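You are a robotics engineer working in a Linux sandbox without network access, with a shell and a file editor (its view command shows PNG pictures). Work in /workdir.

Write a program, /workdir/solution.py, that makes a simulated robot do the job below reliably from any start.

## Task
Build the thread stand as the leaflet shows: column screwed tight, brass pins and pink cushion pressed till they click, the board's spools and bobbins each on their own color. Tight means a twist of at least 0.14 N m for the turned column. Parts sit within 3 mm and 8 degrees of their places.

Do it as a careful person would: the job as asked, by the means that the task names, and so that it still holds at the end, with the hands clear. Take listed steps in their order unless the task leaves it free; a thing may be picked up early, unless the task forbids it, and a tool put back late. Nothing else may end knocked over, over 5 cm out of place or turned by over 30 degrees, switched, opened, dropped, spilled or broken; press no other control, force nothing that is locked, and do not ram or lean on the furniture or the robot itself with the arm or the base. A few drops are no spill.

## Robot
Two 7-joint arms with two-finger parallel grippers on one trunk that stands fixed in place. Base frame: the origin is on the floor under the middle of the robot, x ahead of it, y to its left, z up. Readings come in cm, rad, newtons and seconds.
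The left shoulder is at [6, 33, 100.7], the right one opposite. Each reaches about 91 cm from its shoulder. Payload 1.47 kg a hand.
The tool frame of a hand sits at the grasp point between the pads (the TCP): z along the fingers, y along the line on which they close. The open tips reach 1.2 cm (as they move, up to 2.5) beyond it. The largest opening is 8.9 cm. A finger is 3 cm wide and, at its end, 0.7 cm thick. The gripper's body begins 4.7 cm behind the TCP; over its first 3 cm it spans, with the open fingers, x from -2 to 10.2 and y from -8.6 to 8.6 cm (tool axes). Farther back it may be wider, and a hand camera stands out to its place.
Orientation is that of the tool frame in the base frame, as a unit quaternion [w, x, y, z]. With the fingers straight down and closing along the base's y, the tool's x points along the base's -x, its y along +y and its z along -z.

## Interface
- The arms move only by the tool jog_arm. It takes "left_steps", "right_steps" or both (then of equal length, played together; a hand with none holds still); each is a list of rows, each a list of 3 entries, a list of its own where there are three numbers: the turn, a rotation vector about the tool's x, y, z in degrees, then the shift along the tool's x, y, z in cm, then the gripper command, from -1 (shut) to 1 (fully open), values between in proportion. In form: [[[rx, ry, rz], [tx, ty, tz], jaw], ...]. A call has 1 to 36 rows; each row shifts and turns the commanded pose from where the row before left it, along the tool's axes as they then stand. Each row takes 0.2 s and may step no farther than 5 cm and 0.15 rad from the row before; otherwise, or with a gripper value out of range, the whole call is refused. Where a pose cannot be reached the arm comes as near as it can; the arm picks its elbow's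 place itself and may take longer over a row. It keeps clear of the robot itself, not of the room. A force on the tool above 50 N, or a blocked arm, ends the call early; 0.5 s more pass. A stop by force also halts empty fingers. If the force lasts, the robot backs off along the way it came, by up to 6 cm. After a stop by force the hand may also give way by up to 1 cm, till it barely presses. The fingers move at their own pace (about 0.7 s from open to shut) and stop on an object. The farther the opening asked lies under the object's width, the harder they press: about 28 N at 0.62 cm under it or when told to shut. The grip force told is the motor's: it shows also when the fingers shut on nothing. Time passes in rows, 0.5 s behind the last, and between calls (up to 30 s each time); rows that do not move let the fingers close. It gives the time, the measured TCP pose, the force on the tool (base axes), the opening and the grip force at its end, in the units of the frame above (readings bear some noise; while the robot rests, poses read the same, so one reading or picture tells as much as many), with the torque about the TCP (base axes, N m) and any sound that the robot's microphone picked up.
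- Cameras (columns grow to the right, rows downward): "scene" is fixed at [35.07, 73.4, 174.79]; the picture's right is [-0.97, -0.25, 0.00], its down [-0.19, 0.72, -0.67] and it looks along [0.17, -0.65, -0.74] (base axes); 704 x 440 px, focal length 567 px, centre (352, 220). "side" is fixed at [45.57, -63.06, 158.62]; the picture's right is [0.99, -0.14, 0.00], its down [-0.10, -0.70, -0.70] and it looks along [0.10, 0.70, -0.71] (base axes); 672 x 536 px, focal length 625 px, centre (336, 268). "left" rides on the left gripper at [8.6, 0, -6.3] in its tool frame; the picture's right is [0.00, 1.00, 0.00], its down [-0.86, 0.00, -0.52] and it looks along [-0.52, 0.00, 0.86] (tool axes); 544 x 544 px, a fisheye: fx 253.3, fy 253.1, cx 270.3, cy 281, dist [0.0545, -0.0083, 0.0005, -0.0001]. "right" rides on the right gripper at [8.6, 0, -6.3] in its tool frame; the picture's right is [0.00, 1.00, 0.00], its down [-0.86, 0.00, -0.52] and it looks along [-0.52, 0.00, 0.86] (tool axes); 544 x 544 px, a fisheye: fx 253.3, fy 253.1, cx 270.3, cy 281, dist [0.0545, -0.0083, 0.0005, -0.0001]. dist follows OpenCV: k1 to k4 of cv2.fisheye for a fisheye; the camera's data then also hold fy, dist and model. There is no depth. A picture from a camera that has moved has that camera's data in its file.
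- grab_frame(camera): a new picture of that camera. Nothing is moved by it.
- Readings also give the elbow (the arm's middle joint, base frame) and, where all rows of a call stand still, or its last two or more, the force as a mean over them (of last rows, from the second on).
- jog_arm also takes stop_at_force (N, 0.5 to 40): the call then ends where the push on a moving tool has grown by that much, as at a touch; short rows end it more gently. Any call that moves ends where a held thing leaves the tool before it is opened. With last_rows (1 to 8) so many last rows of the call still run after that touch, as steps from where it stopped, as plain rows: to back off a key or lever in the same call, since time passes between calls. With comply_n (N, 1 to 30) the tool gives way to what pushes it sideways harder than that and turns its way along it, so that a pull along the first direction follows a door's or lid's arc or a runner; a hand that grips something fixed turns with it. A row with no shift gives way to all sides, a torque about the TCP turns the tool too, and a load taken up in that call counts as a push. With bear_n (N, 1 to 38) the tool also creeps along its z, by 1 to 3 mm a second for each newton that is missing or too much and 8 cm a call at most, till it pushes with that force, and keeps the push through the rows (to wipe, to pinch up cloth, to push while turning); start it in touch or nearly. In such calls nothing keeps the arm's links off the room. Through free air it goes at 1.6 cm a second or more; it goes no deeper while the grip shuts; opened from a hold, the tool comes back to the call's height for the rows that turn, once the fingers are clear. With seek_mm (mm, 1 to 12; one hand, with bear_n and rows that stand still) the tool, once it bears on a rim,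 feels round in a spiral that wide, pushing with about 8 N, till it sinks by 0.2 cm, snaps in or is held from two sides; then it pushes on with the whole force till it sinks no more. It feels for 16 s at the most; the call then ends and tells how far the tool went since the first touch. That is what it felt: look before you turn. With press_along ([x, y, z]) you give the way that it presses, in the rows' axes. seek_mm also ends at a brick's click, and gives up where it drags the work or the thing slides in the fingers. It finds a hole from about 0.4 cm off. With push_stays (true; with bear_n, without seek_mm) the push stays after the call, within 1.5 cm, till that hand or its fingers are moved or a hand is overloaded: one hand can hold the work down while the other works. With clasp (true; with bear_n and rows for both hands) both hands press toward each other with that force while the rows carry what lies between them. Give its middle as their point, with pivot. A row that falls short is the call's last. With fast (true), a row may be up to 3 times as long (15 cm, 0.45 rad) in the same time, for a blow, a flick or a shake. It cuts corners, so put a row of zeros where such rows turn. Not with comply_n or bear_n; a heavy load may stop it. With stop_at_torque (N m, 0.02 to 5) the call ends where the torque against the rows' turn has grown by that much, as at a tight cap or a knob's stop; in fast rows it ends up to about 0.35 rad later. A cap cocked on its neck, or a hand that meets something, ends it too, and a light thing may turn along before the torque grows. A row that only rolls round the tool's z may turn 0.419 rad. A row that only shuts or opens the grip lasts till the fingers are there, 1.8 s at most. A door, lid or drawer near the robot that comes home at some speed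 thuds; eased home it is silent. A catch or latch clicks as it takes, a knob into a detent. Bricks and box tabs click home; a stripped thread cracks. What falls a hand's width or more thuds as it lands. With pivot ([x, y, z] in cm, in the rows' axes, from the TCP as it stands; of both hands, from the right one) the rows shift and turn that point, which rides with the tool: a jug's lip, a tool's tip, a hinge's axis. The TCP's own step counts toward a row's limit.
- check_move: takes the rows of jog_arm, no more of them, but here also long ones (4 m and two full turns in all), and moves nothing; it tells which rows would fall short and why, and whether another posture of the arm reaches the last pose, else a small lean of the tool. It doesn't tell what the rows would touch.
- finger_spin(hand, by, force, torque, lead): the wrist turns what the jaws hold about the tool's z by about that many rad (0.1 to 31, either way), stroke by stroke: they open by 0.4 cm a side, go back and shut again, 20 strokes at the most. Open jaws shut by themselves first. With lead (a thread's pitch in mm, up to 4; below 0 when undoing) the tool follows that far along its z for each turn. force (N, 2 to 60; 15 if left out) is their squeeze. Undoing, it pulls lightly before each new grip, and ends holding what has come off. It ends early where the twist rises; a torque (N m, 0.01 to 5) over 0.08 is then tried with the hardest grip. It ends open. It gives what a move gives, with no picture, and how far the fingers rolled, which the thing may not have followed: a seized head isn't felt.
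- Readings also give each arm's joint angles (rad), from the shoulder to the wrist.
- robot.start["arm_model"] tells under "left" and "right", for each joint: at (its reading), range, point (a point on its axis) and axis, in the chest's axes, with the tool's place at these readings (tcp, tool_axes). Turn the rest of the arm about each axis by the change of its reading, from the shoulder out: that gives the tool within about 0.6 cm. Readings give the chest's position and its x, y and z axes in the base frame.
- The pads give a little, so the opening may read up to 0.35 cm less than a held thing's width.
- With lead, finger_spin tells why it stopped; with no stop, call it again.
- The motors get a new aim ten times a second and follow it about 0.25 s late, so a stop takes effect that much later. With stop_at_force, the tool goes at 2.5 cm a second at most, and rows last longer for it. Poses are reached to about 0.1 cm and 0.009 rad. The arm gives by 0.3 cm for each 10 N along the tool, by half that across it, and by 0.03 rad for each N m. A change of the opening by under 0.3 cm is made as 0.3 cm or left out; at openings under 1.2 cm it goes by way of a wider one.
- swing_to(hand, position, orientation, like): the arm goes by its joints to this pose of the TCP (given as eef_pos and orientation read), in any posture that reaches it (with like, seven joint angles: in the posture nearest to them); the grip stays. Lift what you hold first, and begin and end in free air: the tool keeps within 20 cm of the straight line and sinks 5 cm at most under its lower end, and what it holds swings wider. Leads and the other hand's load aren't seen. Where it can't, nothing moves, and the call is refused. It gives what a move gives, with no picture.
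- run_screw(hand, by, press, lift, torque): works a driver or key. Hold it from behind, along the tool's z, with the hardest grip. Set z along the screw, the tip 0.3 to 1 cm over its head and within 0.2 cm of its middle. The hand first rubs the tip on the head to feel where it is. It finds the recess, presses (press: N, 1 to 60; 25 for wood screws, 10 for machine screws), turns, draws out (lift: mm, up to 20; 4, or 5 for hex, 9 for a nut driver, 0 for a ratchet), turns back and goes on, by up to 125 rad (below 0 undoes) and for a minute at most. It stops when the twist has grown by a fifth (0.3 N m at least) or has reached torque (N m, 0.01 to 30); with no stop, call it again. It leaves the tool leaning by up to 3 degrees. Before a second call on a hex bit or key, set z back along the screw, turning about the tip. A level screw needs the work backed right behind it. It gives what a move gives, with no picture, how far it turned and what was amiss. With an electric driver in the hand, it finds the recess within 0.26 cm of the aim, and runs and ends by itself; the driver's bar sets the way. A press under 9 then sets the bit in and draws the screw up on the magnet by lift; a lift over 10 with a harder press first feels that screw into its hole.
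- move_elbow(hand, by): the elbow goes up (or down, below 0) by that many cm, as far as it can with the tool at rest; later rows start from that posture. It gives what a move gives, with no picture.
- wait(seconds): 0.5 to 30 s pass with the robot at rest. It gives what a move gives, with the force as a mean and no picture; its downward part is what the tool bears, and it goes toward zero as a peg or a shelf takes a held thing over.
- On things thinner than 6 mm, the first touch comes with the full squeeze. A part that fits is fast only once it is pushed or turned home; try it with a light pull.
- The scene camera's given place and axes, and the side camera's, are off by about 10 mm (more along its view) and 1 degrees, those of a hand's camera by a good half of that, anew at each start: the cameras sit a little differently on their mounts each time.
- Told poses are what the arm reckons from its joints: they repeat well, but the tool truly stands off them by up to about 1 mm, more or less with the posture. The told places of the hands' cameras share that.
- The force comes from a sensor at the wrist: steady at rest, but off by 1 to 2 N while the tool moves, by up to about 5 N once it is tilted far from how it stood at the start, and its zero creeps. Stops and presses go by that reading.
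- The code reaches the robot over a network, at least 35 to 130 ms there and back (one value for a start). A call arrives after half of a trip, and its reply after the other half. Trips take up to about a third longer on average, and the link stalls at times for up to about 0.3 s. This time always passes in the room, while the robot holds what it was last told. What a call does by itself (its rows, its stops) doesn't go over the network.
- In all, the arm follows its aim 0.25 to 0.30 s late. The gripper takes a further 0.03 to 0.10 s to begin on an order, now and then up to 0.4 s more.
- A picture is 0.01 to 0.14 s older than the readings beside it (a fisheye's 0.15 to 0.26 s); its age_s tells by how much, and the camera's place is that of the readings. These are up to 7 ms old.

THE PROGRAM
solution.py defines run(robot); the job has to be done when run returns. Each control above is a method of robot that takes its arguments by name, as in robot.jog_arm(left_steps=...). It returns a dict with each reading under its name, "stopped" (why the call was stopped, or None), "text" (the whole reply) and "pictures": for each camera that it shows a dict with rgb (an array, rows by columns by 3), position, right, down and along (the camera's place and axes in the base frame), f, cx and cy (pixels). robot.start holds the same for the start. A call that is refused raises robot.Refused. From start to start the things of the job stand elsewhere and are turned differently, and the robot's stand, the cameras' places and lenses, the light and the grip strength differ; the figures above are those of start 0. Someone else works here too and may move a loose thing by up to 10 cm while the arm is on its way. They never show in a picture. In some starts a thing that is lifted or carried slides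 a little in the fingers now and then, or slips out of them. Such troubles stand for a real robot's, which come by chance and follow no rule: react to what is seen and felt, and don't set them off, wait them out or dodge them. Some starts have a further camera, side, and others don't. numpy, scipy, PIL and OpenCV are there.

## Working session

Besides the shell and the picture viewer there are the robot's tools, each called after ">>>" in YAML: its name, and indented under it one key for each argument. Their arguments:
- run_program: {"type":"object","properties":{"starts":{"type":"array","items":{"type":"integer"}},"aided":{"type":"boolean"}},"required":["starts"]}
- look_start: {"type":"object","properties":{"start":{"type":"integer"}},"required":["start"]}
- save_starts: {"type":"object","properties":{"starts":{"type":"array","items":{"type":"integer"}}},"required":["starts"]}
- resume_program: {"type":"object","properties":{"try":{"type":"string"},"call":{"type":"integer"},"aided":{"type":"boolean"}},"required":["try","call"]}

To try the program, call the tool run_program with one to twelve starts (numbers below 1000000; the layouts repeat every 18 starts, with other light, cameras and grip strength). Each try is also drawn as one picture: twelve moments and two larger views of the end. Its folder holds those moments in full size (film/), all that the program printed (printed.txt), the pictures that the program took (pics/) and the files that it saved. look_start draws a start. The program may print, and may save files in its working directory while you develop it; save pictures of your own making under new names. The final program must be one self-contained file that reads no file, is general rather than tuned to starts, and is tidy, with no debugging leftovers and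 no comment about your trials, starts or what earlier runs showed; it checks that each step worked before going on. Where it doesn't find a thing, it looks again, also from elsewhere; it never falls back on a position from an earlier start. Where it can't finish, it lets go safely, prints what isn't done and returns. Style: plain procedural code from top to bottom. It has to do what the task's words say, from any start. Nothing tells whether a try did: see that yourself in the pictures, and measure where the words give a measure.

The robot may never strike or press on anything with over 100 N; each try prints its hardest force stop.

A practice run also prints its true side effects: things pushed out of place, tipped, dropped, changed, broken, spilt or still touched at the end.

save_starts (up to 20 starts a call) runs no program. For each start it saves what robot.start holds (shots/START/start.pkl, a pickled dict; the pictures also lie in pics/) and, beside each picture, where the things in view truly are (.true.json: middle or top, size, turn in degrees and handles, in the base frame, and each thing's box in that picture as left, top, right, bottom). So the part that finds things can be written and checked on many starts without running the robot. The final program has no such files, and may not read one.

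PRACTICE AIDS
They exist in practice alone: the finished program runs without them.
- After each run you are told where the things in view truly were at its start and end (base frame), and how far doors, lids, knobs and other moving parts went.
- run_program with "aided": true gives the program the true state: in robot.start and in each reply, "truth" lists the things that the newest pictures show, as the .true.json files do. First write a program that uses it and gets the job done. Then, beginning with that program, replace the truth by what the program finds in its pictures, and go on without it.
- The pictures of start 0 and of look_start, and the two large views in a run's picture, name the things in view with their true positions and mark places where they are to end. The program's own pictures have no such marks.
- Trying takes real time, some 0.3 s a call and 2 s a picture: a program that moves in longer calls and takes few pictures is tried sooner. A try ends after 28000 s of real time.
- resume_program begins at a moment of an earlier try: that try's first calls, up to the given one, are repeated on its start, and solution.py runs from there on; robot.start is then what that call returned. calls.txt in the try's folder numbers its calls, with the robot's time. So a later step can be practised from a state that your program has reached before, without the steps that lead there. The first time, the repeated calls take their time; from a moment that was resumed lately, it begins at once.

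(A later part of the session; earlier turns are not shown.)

```bash
cd /workdir; ls; wc -l src/*; tail -80 runs/018_start17/log.txt
```

```text
allfind.sh
build.py
cal0.py
cam0.py
dev.sh
devlib.py
fix0.pkl
lsall.py
mont.py
pics
runs
shots
solution.py
src
start0
t.py
tcol.py
tdbg.py
tfind.py
tlay.py
tlook.py
tplan.py
tprof.py
tprof2.py
tzoom.py
v
  203 src/a_head.py
  304 src/b_hand.py
  191 src/c_look.py
  295 src/c_parts.py
  167 src/d_plan.py
  169 src/e_survey.py
  386 src/f_steps.py
   88 src/x_debug.py
   65 src/x_mech.py
   32 src/x_survey.py
   20 src/x_truth.py
 1920 total
 408  708.4   < seat_part = red bobbin [-4.18  4.02  4.6 ] [0. 0. 1.] m0.51 c0.43
 408  708.4   > finish_part  left red bobbin [-4.18  4.02  4.6 ] [0. 0. 1.] m0.51 c0.43
 408  708.4   < finish_part = True
 408  708.4  < do_step = True
 408  708.4  > do_step  collar
 408  708.4   < next_plans  collar = [40]plan(right collar 6.2 w5.55+1.3 slant 0 lean 15 roll -19 final)
 408  708.4   > pick  plan(right collar 6.2 w5.55+1.3 slant 0 lean 15 roll -19 final)
 413  718.3     seen_again collar [-10.88 -20.61  -1.5 ] [-0.27  0.02  0.96] -> [-0.06  0.05 -0.  ] m0.51 c0.98 true-est [-0.06 -0.05 -0.01] tilt 14
 416  723.1   < pick = True
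 416  723.1   > seat_part  right {}
 418  727.9    > check_hold  right
 419  727.9     hold [-0.05 -0.    2.66] [-0. -0. -1.] moved [0. 0. 0.] 0.0 true-est [-0.17  0.02  0.13] tilt 2
 419  727.9    < check_hold = None
 419  727.9    > feel_in  right [ 59.14  -0.9  100.07]  {}
 419  727.9     lean 0 x [ 0.97  0.26 -0.  ]
 421  732.1     tap aim [0.  0.  2.5] end [ 0.1  -0.06  0.98] F [ 1.07 -0.22 -0.27] 
 421  732.1    < feel_in = True
 421  732.1    > slide_down  right 99.77 [-0.27 -0.08 -0.43]
 422  733.2     < ease  right [-0.27 -0.08 -0.43] = [ 0. -0. -0.]
 423  733.2       . slide_down [ 59.09  -0.97 100.  ] F [1.2 0.1 2.5] T [ 0.04 -0.08  0.02] w 5.61 27.8  
 423  735.0    < slide_down = 0.23
 424  736.2    < ease  right [-0.27 -0.08 -0.43] = [0. 0. 0.]
 424  736.2    > let_go  right
 427  738.7     released true-est [-0.16 -0.04  0.06] tilt 0
 427  738.7    < let_go = collar [ 0.08 -0.03  9.23] [-0. -0.  1.] m0.51 c0.98
 427  738.7   < seat_part = collar [0.01 0.01 9.3 ] [0. 0. 1.] m0.51 c0.98
 427  738.7   > finish_part  right collar [0.01 0.01 9.3 ] [0. 0. 1.] m0.51 c0.98
 427  738.7   < finish_part = True
 427  738.7  < do_step = True
 427  738.7  > do_step  cushion
 427  738.7   < next_plans  cushion = [40]plan(right cushion 6.1 w4.65+1.3 slant 0 lean 0 roll 5 final)
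 427  738.7   > pick  plan(right cushion 6.1 w4.65+1.3 slant 0 lean 0 roll 5 final)
 430  742.5     seen_again cushion [  1.59 -22.82   0.05] [-0. -0.  1.] -> [ 0.16  0.03 -0.01] m0.64 c0.80 true-est [-0.25 -0.07 -0.04] tilt 0
 434  748.4   < pick = True
 434  748.4   > seat_part  right {}
 436  753.4    > check_hold  right
 437  753.4     hold [-0.    0.    4.02] [ 0.01  0.   -1.  ] moved [0. 0. 0.] 0.0 true-est [-0.25 -0.16  0.04] tilt 1
 437  753.4    < check_hold = None
 437  753.4    > feel_in  right [ 59.05  -0.95 101.92]  {}
 437  753.4     lean 0 x [0.79 0.61 0.01]
 439  757.0     tap aim [0.   0.   2.05] end [-0.01  0.11  1.18] F [-0.33 -0.38  0.96] 
 441  759.8     tap aim [ 0.   -0.05  1.48] end [ 0.01 -0.15  1.19] F [-0.23 -0.28  0.76] 
 443  762.5     tap aim [0.02 0.   1.49] end [-0.    0.    1.19] F [-0.53  0.22  1.16] 
 445  765.9     tap aim [0.12 0.   1.49] end [0.19 0.04 0.37] F [ 0.07 -0.08  0.56] free
 445  765.9    < feel_in = True
 445  765.9    > press_till_click  right 0.37 [ 0.13 -0.12 -0.66]
 446  767.0     < ease  right [ 0.13 -0.12 -0.66] = [0. 0. 0.]
 447  767.0       . press_till_click [ 59.16  -0.89 102.02] F [-0.9 -0.9  8.8] T [-0.02  0.07  0.02] w 4.69 27.9  
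 447  770.4    < press_till_click = False
 450  773.5    < ease  right [ 0.13 -0.12 -0.66] = [ 0. -0.  0.]
 450  773.5    > let_go  right
 453  776.8     released true-est [-0.31 -0.1   0.05] tilt 0
 453  776.8    < let_go = cushion [ 0.23  0.13 11.15] [-0. -0.  1.] m0.64 c0.80
 453  776.8   < seat_part = cushion [ 0.01  0.01 11.05] [0. 0. 1.] m0.64 c0.80
 453  776.8   > finish_part  right cushion [ 0.01  0.01 11.05] [0. 0. 1.] m0.64 c0.80
 453  776.8    > push_on  [2] [ 59.09  -0.92 102.51] 38 2.00
 454  776.8       . push_on [ 59.06  -0.95 104.85] F [ 0.1 -0.4 -0.2] T [0.06 0.03 0.01] w 0.0 20.0  
 457  780.1       . push_on [ 59.    -0.99 104.27] F [-2.6 -1.5 17.9] T [-0.11  0.22  0.01] w 0.0 22.3  
 458  787.7       . push_on [ 58.94  -0.92 106.1 ] F [-0.3 -0.3  0.2] T [ 0.04 -0.03  0.02] w 0.0 20.0  
 458  788.8    < push_on = None
 458  788.8   < finish_part = False
 458  788.8   > search 
 475  807.1    < locate  [5] cushion = None
 516  862.6    < locate  [18] cushion = None
 516  862.6   < search = None
 516  862.6   < next_plans  cushion = [0]
 516  862.6   > search 
 574  935.6    < locate  [18] cushion = None
 574  935.6   < search = None
 574  935.6   < next_plans  cushion = [0]
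 574  935.6   > search 
 632 1010.6    < locate  [18] cushion = None
 632 1010.6   < search = None
 632 1010.6   < next_plans  cushion = [0]
 632 1010.6   > search 
 690 1085.0    < locate  [18] cushion = None
 690 1085.0   < search = None
 690 1085.0   < next_plans  cushion = [0]
 690 1085.0  < do_step = False
 692 1090.0  end; real 1593 s
```

```bash
cd /workdir; cat src/a_head.py src/b_hand.py
```

```text
"""Builds the thread stand in the leaflet's order: column, pins, spools, bobbins, collar, cushion.

Lengths are in cm. A part is a body of revolution, placed by the middle of its foot and by its
axis from foot to top. The dict "job" carries the robot, its last reading and all that was seen.
"""
import functools
import itertools

import cv2
import numpy as np
from scipy import ndimage
from scipy.optimize import least_squares
from scipy.spatial.transform import Rotation

HANDS = ("left", "right")
COLOURS = ("yellow", "red", "green", "blue")
UP = np.array([0.0, 0.0, 1.0])
FINGERS_DOWN = np.diag([1.0, -1.0, -1.0])

# hull: cylinders (radius, from, to) that enclose the part; bands: the stretches that the pads may
# hold, as (from, to, width, least length of contact); two_way: either end may be the foot.
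KINDS = {
    "column": dict(hull=[(1.48, 0, 1.9), (1.29, 0, 8.55), (0.38, 8.5, 10.2)], two_way=False,
                   bands=[(3.95, 8.5, 2.55, 2.0), (0.0, 1.6, 2.92, 1.3), (8.55, 10.2, 0.74, 1.2)]),
    "pin": dict(hull=[(0.25, 0, 7.6)], two_way=True, bands=[(3.2, 7.6, 0.5, 1.8)]),
    "spool": dict(hull=[(1.6, 0, 4.0)], two_way=True, bands=[(0.0, 4.0, 3.15, 1.4)]),
    "bobbin": dict(hull=[(1.0, 0, 1.2)], two_way=True, bands=[(0.0, 1.2, 2.0, 0.7)]),
    "collar": dict(hull=[(2.8, 0, 1.6)], two_way=False, bands=[(0.3, 1.6, 5.55, 0.7)]),
    "cushion": dict(hull=[(1.8, 0, 4.1), (2.35, 0.6, 3.8)], two_way=False, bands=[(1.2, 3.2, 4.65, 1.2)]),
}

# What a part looks like, from the middle of its foot to the middle of its top: radius, height and
# the paint of the stretch that begins there ("own" is the colour of a spool or bobbin).
PROFILES = {
    "column": [(0, 0, "dark"), (0.3, 0, "wood"), (1.42, 0, "wood"), (1.47, 1.58, "wood"), (0.99, 2.2, "wood"),
               (0.91, 3.0, "wood"), (1.27, 3.92, "wood"), (1.26, 6.82, "wood"), (1.0, 7.44, "wood"),
               (1.25, 8.02, "wood"), (1.23, 8.5, "wood"), (0.4, 8.55, "wood"), (0.35, 10.2, "wood"), (0, 10.2, "")],
    "pin": [(0, 0, "brass"), (0.25, 0, "brass"), (0.25, 7.6, "brass"), (0, 7.6, "")],
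    "spool": [(0, 0, "dark"), (0.28, 0, ""), (0.63, 0, "own"), (1.19, 0, ""), (1.47, 0, ""), (1.6, 0.15, ""),
              (1.56, 0.45, ""), (1.48, 0.48, "own"), (1.48, 3.52, ""), (1.56, 3.55, ""), (1.6, 3.85, ""), (1.47, 4, ""),
              (1.19, 4, "own"), (0.63, 4, ""), (0.28, 4, "dark"), (0, 4, "")],
    "bobbin": [(0, 0, "dark"), (0.24, 0, "own"), (1.01, 0.06, "own"), (1.01, 1.14, "own"), (0.24, 1.2, "dark"), (0, 1.2, "")],
    "collar": [(0, 0, "dark"), (0.4, 0, "wood"), (2.44, 0, "wood"), (2.74, 0.28, "wood"), (2.79, 1.25, "wood"),
               (2.56, 1.5, "wood"), (2.5, 0.56, "wood"), (0.4, 0.52, "dark"), (0, 0.52, "")],
    "cushion": [(0, 0, "dark"), (0.4, 0, "wood"), (1.76, 0, "wood"), (1.8, 0.5, "pink"), (2.13, 0.8, "pink"),
                (2.32, 1.7, "pink"), (2.33, 2.85, "pink"), (2.07, 3.56, "pink"), (1.3, 3.92, "pink"),
                (0.5, 4.08, "white"), (0, 4.1, "")],
}

# The workplace in the frame of the base's top face: boxes as (from, to) along x, y and z.
BOARD = ((-10.0, 12.0), (-33.0, 33.0), (-4.0, -2.0))
TABLE = ((-14.0, 60.0), (-90.0, 90.0), (-9.0, -2.9))
PLATE = ((-6.6, 6.6), (-6.6, 6.6), (-4.0, 0.0))
RACK = ((-7.0, -4.6), (-29.0, -10.4), (-4.0, -0.4))
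FIXTURES = (
    BOARD, TABLE, PLATE, RACK,
    ((-7.8, 7.8), (-3.1, 3.1), (-4.0, -1.0)),      # jig
    ((-3.1, 3.1), (-7.8, 7.8), (-4.0, -1.0)),
    ((10.1, 12.0), (-20.3, 20.3), (-4.0, -0.4)),   # the leaflet's ledge
    ((27.0, 60.0), (-90.0, 90.0), (-4.0, 40.0)),   # the machines at the back
)
LEAFLET = dict(foot=np.array([11.0, 0.0, -2.0]), lean=np.radians(27), half_width=20.9, length=33.0)
WOOL_CONE = dict(foot=np.array([23.0, -27.0, -2.9]), radius=4.8, height=15.5)
HOLES = dict(yellow=(-4.1, -4.1), red=(-4.1, 4.1), green=(4.1, -4.1), blue=(4.1, 4.1))
DOT_RADIUS = 2.14

# Where each kind ends, in the leaflet's order. height: of its foot over the base; entry: how much
# higher it meets its hole or peg; sink: how far below that it is surely in; play: how far off the
# middle it still goes in; gaps: how far above its place it may be let go.
SEATS = {
    "column": dict(height=0.0, entry=1.3, sink=0.55, play=0.1, gaps=(0.3,)),
    "pin": dict(height=-1.2, entry=1.2, sink=0.25, play=0.08, gaps=(0,)),
    "spool": dict(height=0.0, entry=6.4, sink=1.0, play=0.25, gaps=(0, 0.8, 1.6)),
    "bobbin": dict(height=4.0, entry=2.4, sink=0.8, play=0.18, gaps=(0, 0.6, 1.1)),
    "collar": dict(height=8.5, entry=1.7, sink=0.7, play=0.1, gaps=(0, 0.5)),
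    "cushion": dict(height=9.0, entry=1.25, sink=0.55, play=0.1, gaps=(0,)),
}
CAMERA = np.array([8.6, 0.0, -6.3])
RELEASE_PLAY = 0.8
GOOD_PLAN, FAIR_PLAN = 3.8, 2.6

# Paints as ranges (hue from, hue to, least saturation), once a picture is balanced on the board's grey.
LEAST_MATCH = 0.28
BOARD_GREY = (0.485, 0.5, 0.515)
PAINTS = dict(yellow=[(37, 64, 0.5), (42, 64, 0.25)], red=[(-10, 7, 0.27)], green=[(100, 155, 0.2)],
              blue=[(213, 243, 0.24)], pink=[(-40, -10, 0.25)], wood=[(6, 26, 0.3), (4, 22, 0.15)],
              brass=[(25, 48, 0.48)])


# ---------------------------------------------------------------- geometry

def unit(v):
    v = np.asarray(v, float)
    return v / np.maximum(np.linalg.norm(v, axis=-1, keepdims=True), 1e-9)


def turn(rotvec):
    return Rotation.from_rotvec(rotvec).as_matrix()


def angle_between(a, b):
    return np.degrees(np.arccos(np.clip(np.sum(unit(a) * unit(b), axis=-1), -1, 1)))


def frame_along(axis, beside=(0.0, 1.0, 0.0)):
    """Frames whose z is the axis and whose y lies as near to `beside` as it can."""
    z = unit(axis)
    x = np.cross(beside, z)
    x = unit(np.where(np.linalg.norm(x, axis=-1, keepdims=True) < 0.05, np.cross(UP, z), x))
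    return np.stack([x, np.cross(z, x), z], axis=-1)


def length_of(kind):
    return max(top for _, _, top in KINDS[kind]["hull"])


def radius_of(kind):
    return max(radius for radius, _, _ in KINDS[kind]["hull"])


def middle_of(part):
    return part["foot"] + part["axis"] * length_of(part["kind"]) / 2


def name_of(part):
    return (part.get("colour", "") + " " + part["kind"]).strip()


def placed(part, foot, axis):
    return dict(part, foot=np.asarray(foot, float), axis=unit(axis))


def reversed_part(part):
    return placed(part, part["foot"] + part["axis"] * length_of(part["kind"]), -part["axis"])


def on_stand(job, point):
    """A point of the workplace's frame, in the robot's frame."""
    return job["stand"]["origin"] + np.asarray(point, float) @ job["stand"]["axes"].T


def on_base(job, point):
    """The same for the base itself, which has some play in its jig."""
    return job["base"][:3] + np.asarray(point, float) @ turn(job["base"][3] * UP).T


def in_stand(job, point):
    return (point - job["stand"]["origin"]) @ job["stand"]["axes"]


def corner_distance(*excesses):
    """Signed distance from a shape, given how far a point lies beyond each pair of its faces."""
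    outside = np.sqrt(sum(np.maximum(e, 0) ** 2 for e in excesses))
    return outside + np.minimum(np.maximum.reduce(excesses), 0)


def box_distance(points, box):
    return corner_distance(*[np.abs(points[..., i] - (a + b) / 2) - (b - a) / 2
                             for i, (a, b) in enumerate(box)])


def hull_distance(points, foot, axis, hull):
    offset = points - foot.astype(points.dtype)
    along = offset @ axis.astype(points.dtype)
    across = np.sqrt(np.maximum(np.einsum("...i,...i", offset, offset) - along ** 2, 0))
    return np.minimum.reduce([corner_distance(across - r, np.abs(along - (a + b) / 2) - (b - a) / 2)
                              for r, a, b in hull])


def part_distance(points, part):
    return hull_distance(points, part["foot"], part["axis"], KINDS[part["kind"]]["hull"])


def fixture_distance(job, points):
    if "stand" not in job:
        return points[..., 2] - job["shoulder"]["left"][2]
    local = in_stand(job, points).astype(np.float32)
    found = [box_distance(local, box) for box in FIXTURES]
    found.append(hull_distance(local, WOOL_CONE["foot"], UP, [(WOOL_CONE["radius"], 0, WOOL_CONE["height"])]))
    x, y, z = np.moveaxis(local - LEAFLET["foot"].astype(np.float32), -1, 0)
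    sin, cos = float(np.sin(LEAFLET["lean"])), float(np.cos(LEAFLET["lean"]))
    found.append(corner_distance(z * sin - x * cos, np.abs(y) - LEAFLET["half_width"],
                                 x * sin + z * cos - LEAFLET["length"]))
    return np.minimum.reduce(found)


def scene_distance(job, points, parts):
    """Distance of points from the fixtures and from these parts."""
    points = np.asarray(points, np.float32)
    flat = points.reshape(-1, 3)
    distance = fixture_distance(job, flat)
    for part in parts:
        reach = np.hypot(length_of(part["kind"]) / 2, radius_of(part["kind"])) + 7
        offset = flat - middle_of(part).astype(np.float32)
        near = np.einsum("ij,ij->i", offset, offset) < reach ** 2
        distance[near] = np.minimum(distance[near], part_distance(flat[near], part))
    return distance.reshape(points.shape[:-1])


def other_parts(job, part=None):
    """The parts whose place is known, without this one."""
    return [p for p in job["parts"] if "foot" in p and (part is None or p["id"] != part["id"])]


# ---------------------------------------------------------------- the hand and what it may touch

def tip_reach(width):
    """How far the finger tips stand beyond the TCP at this opening."""
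    return np.sqrt(5.5 ** 2 - (width / 2 - 0.9) ** 2) - 3.0


def finger_balls(width):
    """Balls (x, y, z, radius) in the tool frame that fill both fingers."""
    pad, tip = width / 2, tip_reach(width)
    balls = [(x, pad + y, tip, 0) for x in (-1.5, 0, 1.5) for y in (0, 0.7)]
    balls += [(x, pad + 0.35, tip - z, 0.35) for x in (-1.15, -0.55, 0, 0.55, 1.15) for z in (0.5, 1.2)]
    balls += [(x, pad + 0.48, tip - z, 0.48) for x in (-1.05, 0, 1.05) for z in (2.0, 2.7, 3.4)]
    balls += [(x, pad + 0.7, tip - 4.3, 0.7) for x in (-0.9, 0, 0.9)]
    return np.array([(x, side * y, z, r) for x, y, z, r in balls for side in (-1, 1)])


def body_balls(width):
    """Balls that fill the links, the gripper's body, its camera and the wrist."""
    pad, tip = width / 2, tip_reach(width)
    bend = np.arcsin((pad - 0.9) / 5.5) + 0.42
    knuckle = np.array([3.5 + 5 * np.sin(bend), -9.1 + 5 * np.cos(bend)])
    joint, root = np.array([pad + 2.6, tip - 6.1]), np.array([pad + 1.1, tip - 4.6])
    links = [(0, *knuckle, 0.9), (0, *(knuckle + joint) / 2, 0.9), (0, *(knuckle + (3.5, -9.1)) / 2, 0.9)]
    links += [(x, *at, 0.9) for x in (-0.7, 0.7) for at in (joint, root, (joint + root) / 2, (root + (2, -7.6)) / 2)]
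    balls = [(x, side * y, z, r) for x, y, z, r in links for side in (-1, 1)]
    balls += [(x, y, -5.6, 1.0) for x in (-1.5, -0.5, 0.5, 1.5) for y in np.linspace(-4.2, 4.2, 8)]
    balls += [(0, y, z, r) for y, z, r in [(-2.6, -8, 3.0), (0, -8, 3.0), (2.6, -8, 3.0), (-1.7, -11, 3.5), (1.7, -11, 3.5)]]
    balls += [(0, 0, -14, 4.4), (0, 0, -17, 5.4), (0, 0, -21, 5), (0, 0, -25, 5)]
    balls += [(-4.4, y, z, 1.5) for y in (-0.8, 0.8) for z in (-8.6, -10.9)]
    balls += [(9.2, 0, -7.9, 2.2), (7.2, 0, -9.9, 0.8), (5.9, 0, -10.9, 0.8), (4.6, 0, -11.9, 0.8)]
    return np.array(balls)


def part_balls(part):
    """Points on the rims of a part, as balls without size."""
    angles = np.arange(10) * np.pi / 5
    ring = np.c_[np.cos(angles), np.sin(angles), 0 * angles] @ frame_along(part["axis"]).T
    points = [part["foot"] + height * part["axis"] + radius * ring
              for radius, low, high in KINDS[part["kind"]]["hull"]
              for height in np.linspace(low, high, 2 + int((high - low) / 1.5))]
    return np.pad(np.concatenate(points), ((0, 0), (0, 1)))


def ball_clearance(job, positions, frames, balls, parts):
    """For each tool pose, the least room between these balls and the scene."""
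    least = []
    for i in range(0, len(positions), 500):
        points = positions[i:i + 500, None] + balls[:, :3] @ frames[i:i + 500].transpose(0, 2, 1)
        least.append((scene_distance(job, points, parts) - balls[:, 3]).min(axis=1))
    return np.concatenate(least) if least else np.zeros(0)


def wrist_clearance(job, positions, frames):
    """The room under the last joint, which may hang 7.6 cm below the axis of a leaning tool."""
    along = frames[:, :, 2]
    joint = positions - 24.7 * along - 7.6 * (UP - along * along[:, 2:])
    return scene_distance(job, joint, other_parts(job)) - 6.0


def reach_margin(job, hand, positions, frames):
    """How much farther the arm could stretch at these tool poses."""
    along = frames[..., 2]
    wrist = positions - 24.7 * along - job["shoulder"][hand]
    axial = np.sum(wrist * along, axis=-1)
    radial = np.sqrt(np.maximum(np.sum(wrist ** 2, axis=-1) - axial ** 2, 0))
    return 64.6 - np.hypot(axial, radial - 7.6)


def bearing(job, hand, positions):
    offset = positions - job["shoulder"][hand]
    return np.arctan2(offset[..., 1], offset[..., 0])


def coordinates(job, hand, positions, frames):
    """Tool poses as (x, y, z, lean about x, lean about y, roll); roll counts from the arm's bearing."""
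    along = frames[..., 2]
    lean = unit(np.cross(-UP, along)) * np.arccos(np.clip(-along[..., 2:], -1, 1))
    side = np.einsum("...ji,...j->...i", turn(lean), frames[..., 0])
    roll = np.arctan2(side[..., 1], side[..., 0]) - bearing(job, hand, positions)
    return np.concatenate([positions, lean[..., :2], ((roll + np.pi) % (2 * np.pi) - np.pi)[..., None]], axis=-1)


def poses_at(job, hand, coords):
    positions = coords[..., :3]
    yaw = coords[..., 5] + bearing(job, hand, positions)
    lean = np.concatenate([coords[..., 3:5], 0 * coords[..., :1]], axis=-1)
    return positions, turn(lean) @ turn(yaw[..., None] * UP) @ FINGERS_DOWN


def comfort(job, hand, positions, frames, rise):
    """How well the arm can take these poses and rise from them; -inf where it cannot."""
    coords = coordinates(job, hand, positions, frames)
    reach = np.minimum(reach_margin(job, hand, positions, frames),
                       reach_margin(job, hand, positions + rise * UP, frames))
    lean, roll = np.degrees(np.hypot(coords[:, 3], coords[:, 4])), np.degrees(np.abs(coords[:, 5]))
    score = 0.3 * np.minimum(reach, 2.5) - (lean / 60) ** 2 - 0.4 * (roll / 140) ** 2
    return np.where((reach > 0.6) & (lean < 72) & (roll < 145), score, -np.inf)


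# ---------------------------------------------------------------- moving

def call(job, control, **arguments):
    reply = getattr(job["robot"], control)(**arguments)
    job["reading"] = reply
    job["heard"] += str(reply.get("heard", ""))
    for hand, load in job["load"].items():
        if load and job["jaw"][hand] == -1 and width_of(job, hand) < 0.4 * load["width"]:
            job["load"][hand] = None
    return reply


def pose_of(job, hand):
    w, x, y, z = job["reading"][hand + "_orientation"]
    return job["reading"][hand + "_eef_pos"] - job["offset"][hand], Rotation.from_quat([x, y, z, w]).as_matrix()


def present(job, hand):
    """The hand's coordinates; the last joint tells on which side a roll near a half turn lies."""
    coords = coordinates(job, hand, *pose_of(job, hand))
    wound = job["reading"][hand + "_joint angles"][6] * (1 if hand == "left" else -1)
    coords[5] += 2 * np.pi * np.round((wound - coords[5]) / (2 * np.pi))
    return coords


def width_of(job, hand):
    return job["reading"][hand + "_width"]


def force_on(job, hand):
    return np.array(job["reading"].get(hand + "_mean force", job["reading"][hand + "_force"]))


def rows_through(job, hand, positions, frames):
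    """The rows that lead from the present pose through these poses."""
    position, frame = pose_of(job, hand)
    rows = []
    for next_position, next_frame in zip(positions, frames):
        rotation = Rotation.from_matrix(frame.T @ next_frame).as_rotvec(degrees=True)
        rows.append([rotation.tolist(), ((next_position - position) @ frame).tolist(), job["jaw"][hand]])
        position, frame = next_position, next_frame
    return rows


def still_rows(job, hand, count):
    return [[[0, 0, 0], [0, 0, 0], job["jaw"][hand]] for _ in range(count)]


def jog(job, hand, rows, **options):
    """Plays rows; returns why they were stopped, or None."""
    for i in range(0, len(rows), 36):
        stopped = call(job, "jog_arm", **{hand + "_steps": rows[i:i + 36]}, **options)["stopped"]
        if stopped:
            return stopped
    return None


def shift(job, hand, offset, step=1.0, **options):
    """Moves the tool along a straight line without turning it."""
    count = max(1, int(np.ceil(np.linalg.norm(offset) / step)))
    row = [[0, 0, 0], (np.asarray(offset) @ pose_of(job, hand)[1] / count).tolist(), job["jaw"][hand]]
    return jog(job, hand, [row] * count, **options)


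def set_opening(job, hand, width):
    job["jaw"][hand] = float(np.clip(width / 4.44 - 1, -1, 1))
    jog(job, hand, still_rows(job, hand, 1))


def spread(waypoints, step, step_angle):
    """Coordinates along the straight stretches between waypoints, without the first."""
    coords = []
    for a, b in zip(waypoints, waypoints[1:]):
        distance = np.linalg.norm(b[:3] - a[:3])
        angle = np.linalg.norm(b[3:] - a[3:]) + distance / 40
        count = int(np.ceil(max(distance / step, angle / step_angle, 1e-6)))
        coords += [a + (b - a) * (i + 1) / count for i in range(count)]
    return np.array(coords)


def move_straight(job, hand, position, frame, step=2.0, **options):
    ends = [present(job, hand), coordinates(job, hand, position, frame)]
    return jog(job, hand, rows_through(job, hand, *poses_at(job, hand, spread(ends, step, 0.13))), **options)


def settle_at(job, hand, position, frame, **options):
    """Goes to a nearby pose and corrects what the joints' steps leave over."""
    stopped = move_straight(job, hand, position, frame, **options)
    for _ in range(2):
        if stopped or np.linalg.norm(pose_of(job, hand)[0] - position) < 0.08:
            break
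        stopped = move_straight(job, hand, position, frame, **options)
    return stopped


def way_out(job, hand, position, frame, width, load=None):
    """The end of a short straight way from a pose into free air, or None."""
    balls = np.concatenate([finger_balls(width), body_balls(width)] + ([part_balls(load)] if load else []))
    back, upward = -frame[:, 2], UP if load else unit(UP - frame[:, 1] * frame[2, 1])
    ways = [back, unit(back + upward), upward][::-1 if load else 1] + [unit(back + side * frame[:, 0]) for side in (0.5, -0.5)]
    for room, way in itertools.product((1.3, 0.6), ways):
        positions = position + np.arange(0, 10.1, 0.3)[:, None] * way
        frames = np.tile(frame, (len(positions), 1, 1))
        clear = ball_clearance(job, positions, frames, balls, other_parts(job, load))
        passable = (clear > min(clear[0], 0.2) - 0.08) & (reach_margin(job, hand, positions, frames) > 0.2)
        free = np.flatnonzero(np.logical_and.accumulate(passable) & (clear > room))
        if len(free):
            return positions[max(free[0], 1)]
    return None


def withdraw(job, hand):
    """Takes the hand, and its load with it, straight out into free air."""
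    position, frame = pose_of(job, hand)
    end = way_out(job, hand, position, frame, width_of(job, hand), job["load"][hand])
    move_straight(job, hand, position + 3 * UP if end is None else end, frame, step=0.8, stop_at_force=25)


def routes(job, hand, start, goal, loaded):
    """Waypoint lists from start to goal, the short and low ones first."""
    rng = np.random.default_rng(0)
    found = []
    for trial in range(500):
        boldness = min(1.0, trial / 250)
        first, last = start.copy(), goal.copy()
        level = min(start[2], goal[2]) + rng.uniform(0, 8 + 14 * boldness)
        for point in (first, last):
            if rng.random() < 0.3:
                point[:3] -= poses_at(job, hand, point)[1][:, 2] * rng.uniform(2, 8)
            else:
                point[2] = max(point[2], level - rng.uniform(0, 8) * rng.integers(2))
        via = first + (last - first) * rng.uniform(0.1, 0.9)
        if rng.random() < 0.7:
            via[2] = max(via[2], level)
            via[:2] += rng.normal((-4, 0), 5) * boldness
            via[3:] = first[3:] + (last[3:] - first[3:]) * rng.random(3)
            heading = bearing(job, hand, via[:3])
            via[3:5] += np.array([np.sin(heading), -np.cos(heading)]) * rng.uniform(0, 0.6) * boldness
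        found.append(np.array([start, first, via, last, goal]))
    found.append(np.array([start, *np.linspace(start, goal, 5)[1:]]))
    found = np.array(found)
    steps = np.diff(found, axis=1)
    lengths = np.linalg.norm(steps[..., :3], axis=2) + 4 * np.linalg.norm(steps[..., 3:], axis=2)
    heights = (found[:, 1:, 2] + found[:, :-1, 2]) / 2 - min(start[2], goal[2])
    cost = (lengths * (1 + (0.15 if loaded else 0) * heights)).sum(axis=1)
    return found[np.argsort(cost)]


def in_reach(job, hand, positions, frames):
    """Asks the robot whether the arm can follow these poses."""
    keep = np.unique(np.linspace(len(positions) - 1, 0, min(30, len(positions))).round().astype(int))
    rows = rows_through(job, hand, positions[keep], frames[keep])
    return "fall short" not in job["robot"].check_move(**{hand + "_steps": rows})["text"]


def find_route(job, hand, position, frame, width):
    """Coordinates of a way to this pose on which the hand and its load touch nothing, or None."""
    load = job["load"][hand]
    parts = other_parts(job, load)
    balls = [finger_balls(width), body_balls(width)] + ([part_balls(load)] if load else [])
    balls = np.concatenate(balls)
    start, goal = present(job, hand), coordinates(job, hand, position, frame)
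    ends = ball_clearance(job, *poses_at(job, hand, np.array([start, goal])), balls, parts)
    refusals = 0
    for waypoints in routes(job, hand, start, goal, load is not None):
        coords = spread(waypoints, 1.0, 0.07)
        positions, frames = poses_at(job, hand, coords)
        if reach_margin(job, hand, positions, frames).min() < 0.3:
            continue
        if load:
            carried = in_stand(job, positions + frames @ middle_of(load))[:, 0]
            if carried.min() < min(carried[0], carried[-1], BOARD[0][0] + 3) - 0.3:
                continue
        needed = np.minimum.reduce([ends[0] - 0.15 + 0.2 * np.linalg.norm(positions - start[:3], axis=1),
                                    ends[1] - 0.15 + 0.2 * np.linalg.norm(positions - goal[:3], axis=1),
                                    np.full(len(coords), 1.3)])
        if any((ball_clearance(job, positions[i::4], frames[i::4], balls, parts) < needed[i::4]).any() for i in range(4)):
            continue
        if wrist_clearance(job, positions, frames).min() < 0:
            continue
        if in_reach(job, hand, positions, frames):
            return waypoints
        refusals += 1
        if refusals > 5:
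            break
    return None


def travel(job, hand, position, frame, opening=None):
    """Takes the hand to a pose through free air; an empty hand may change its opening on the way."""
    width = width_of(job, hand)
    if opening is not None and opening < width - 0.3 and width > 8:
        set_opening(job, hand, opening)
        width = opening
    waypoints = find_route(job, hand, position, frame, width if opening is None else max(width, opening))
    if waypoints is None:
        return False
    if opening is not None:
        job["jaw"][hand] = float(np.clip(opening / 4.44 - 1, -1, 1))
    coords = spread(waypoints, 2.0 if job["load"][hand] else 3.5, 0.135)
    stopped = jog(job, hand, rows_through(job, hand, *poses_at(job, hand, coords)) + still_rows(job, hand, 2))
    return not stopped and np.linalg.norm(pose_of(job, hand)[0] - position) < 1.0
```

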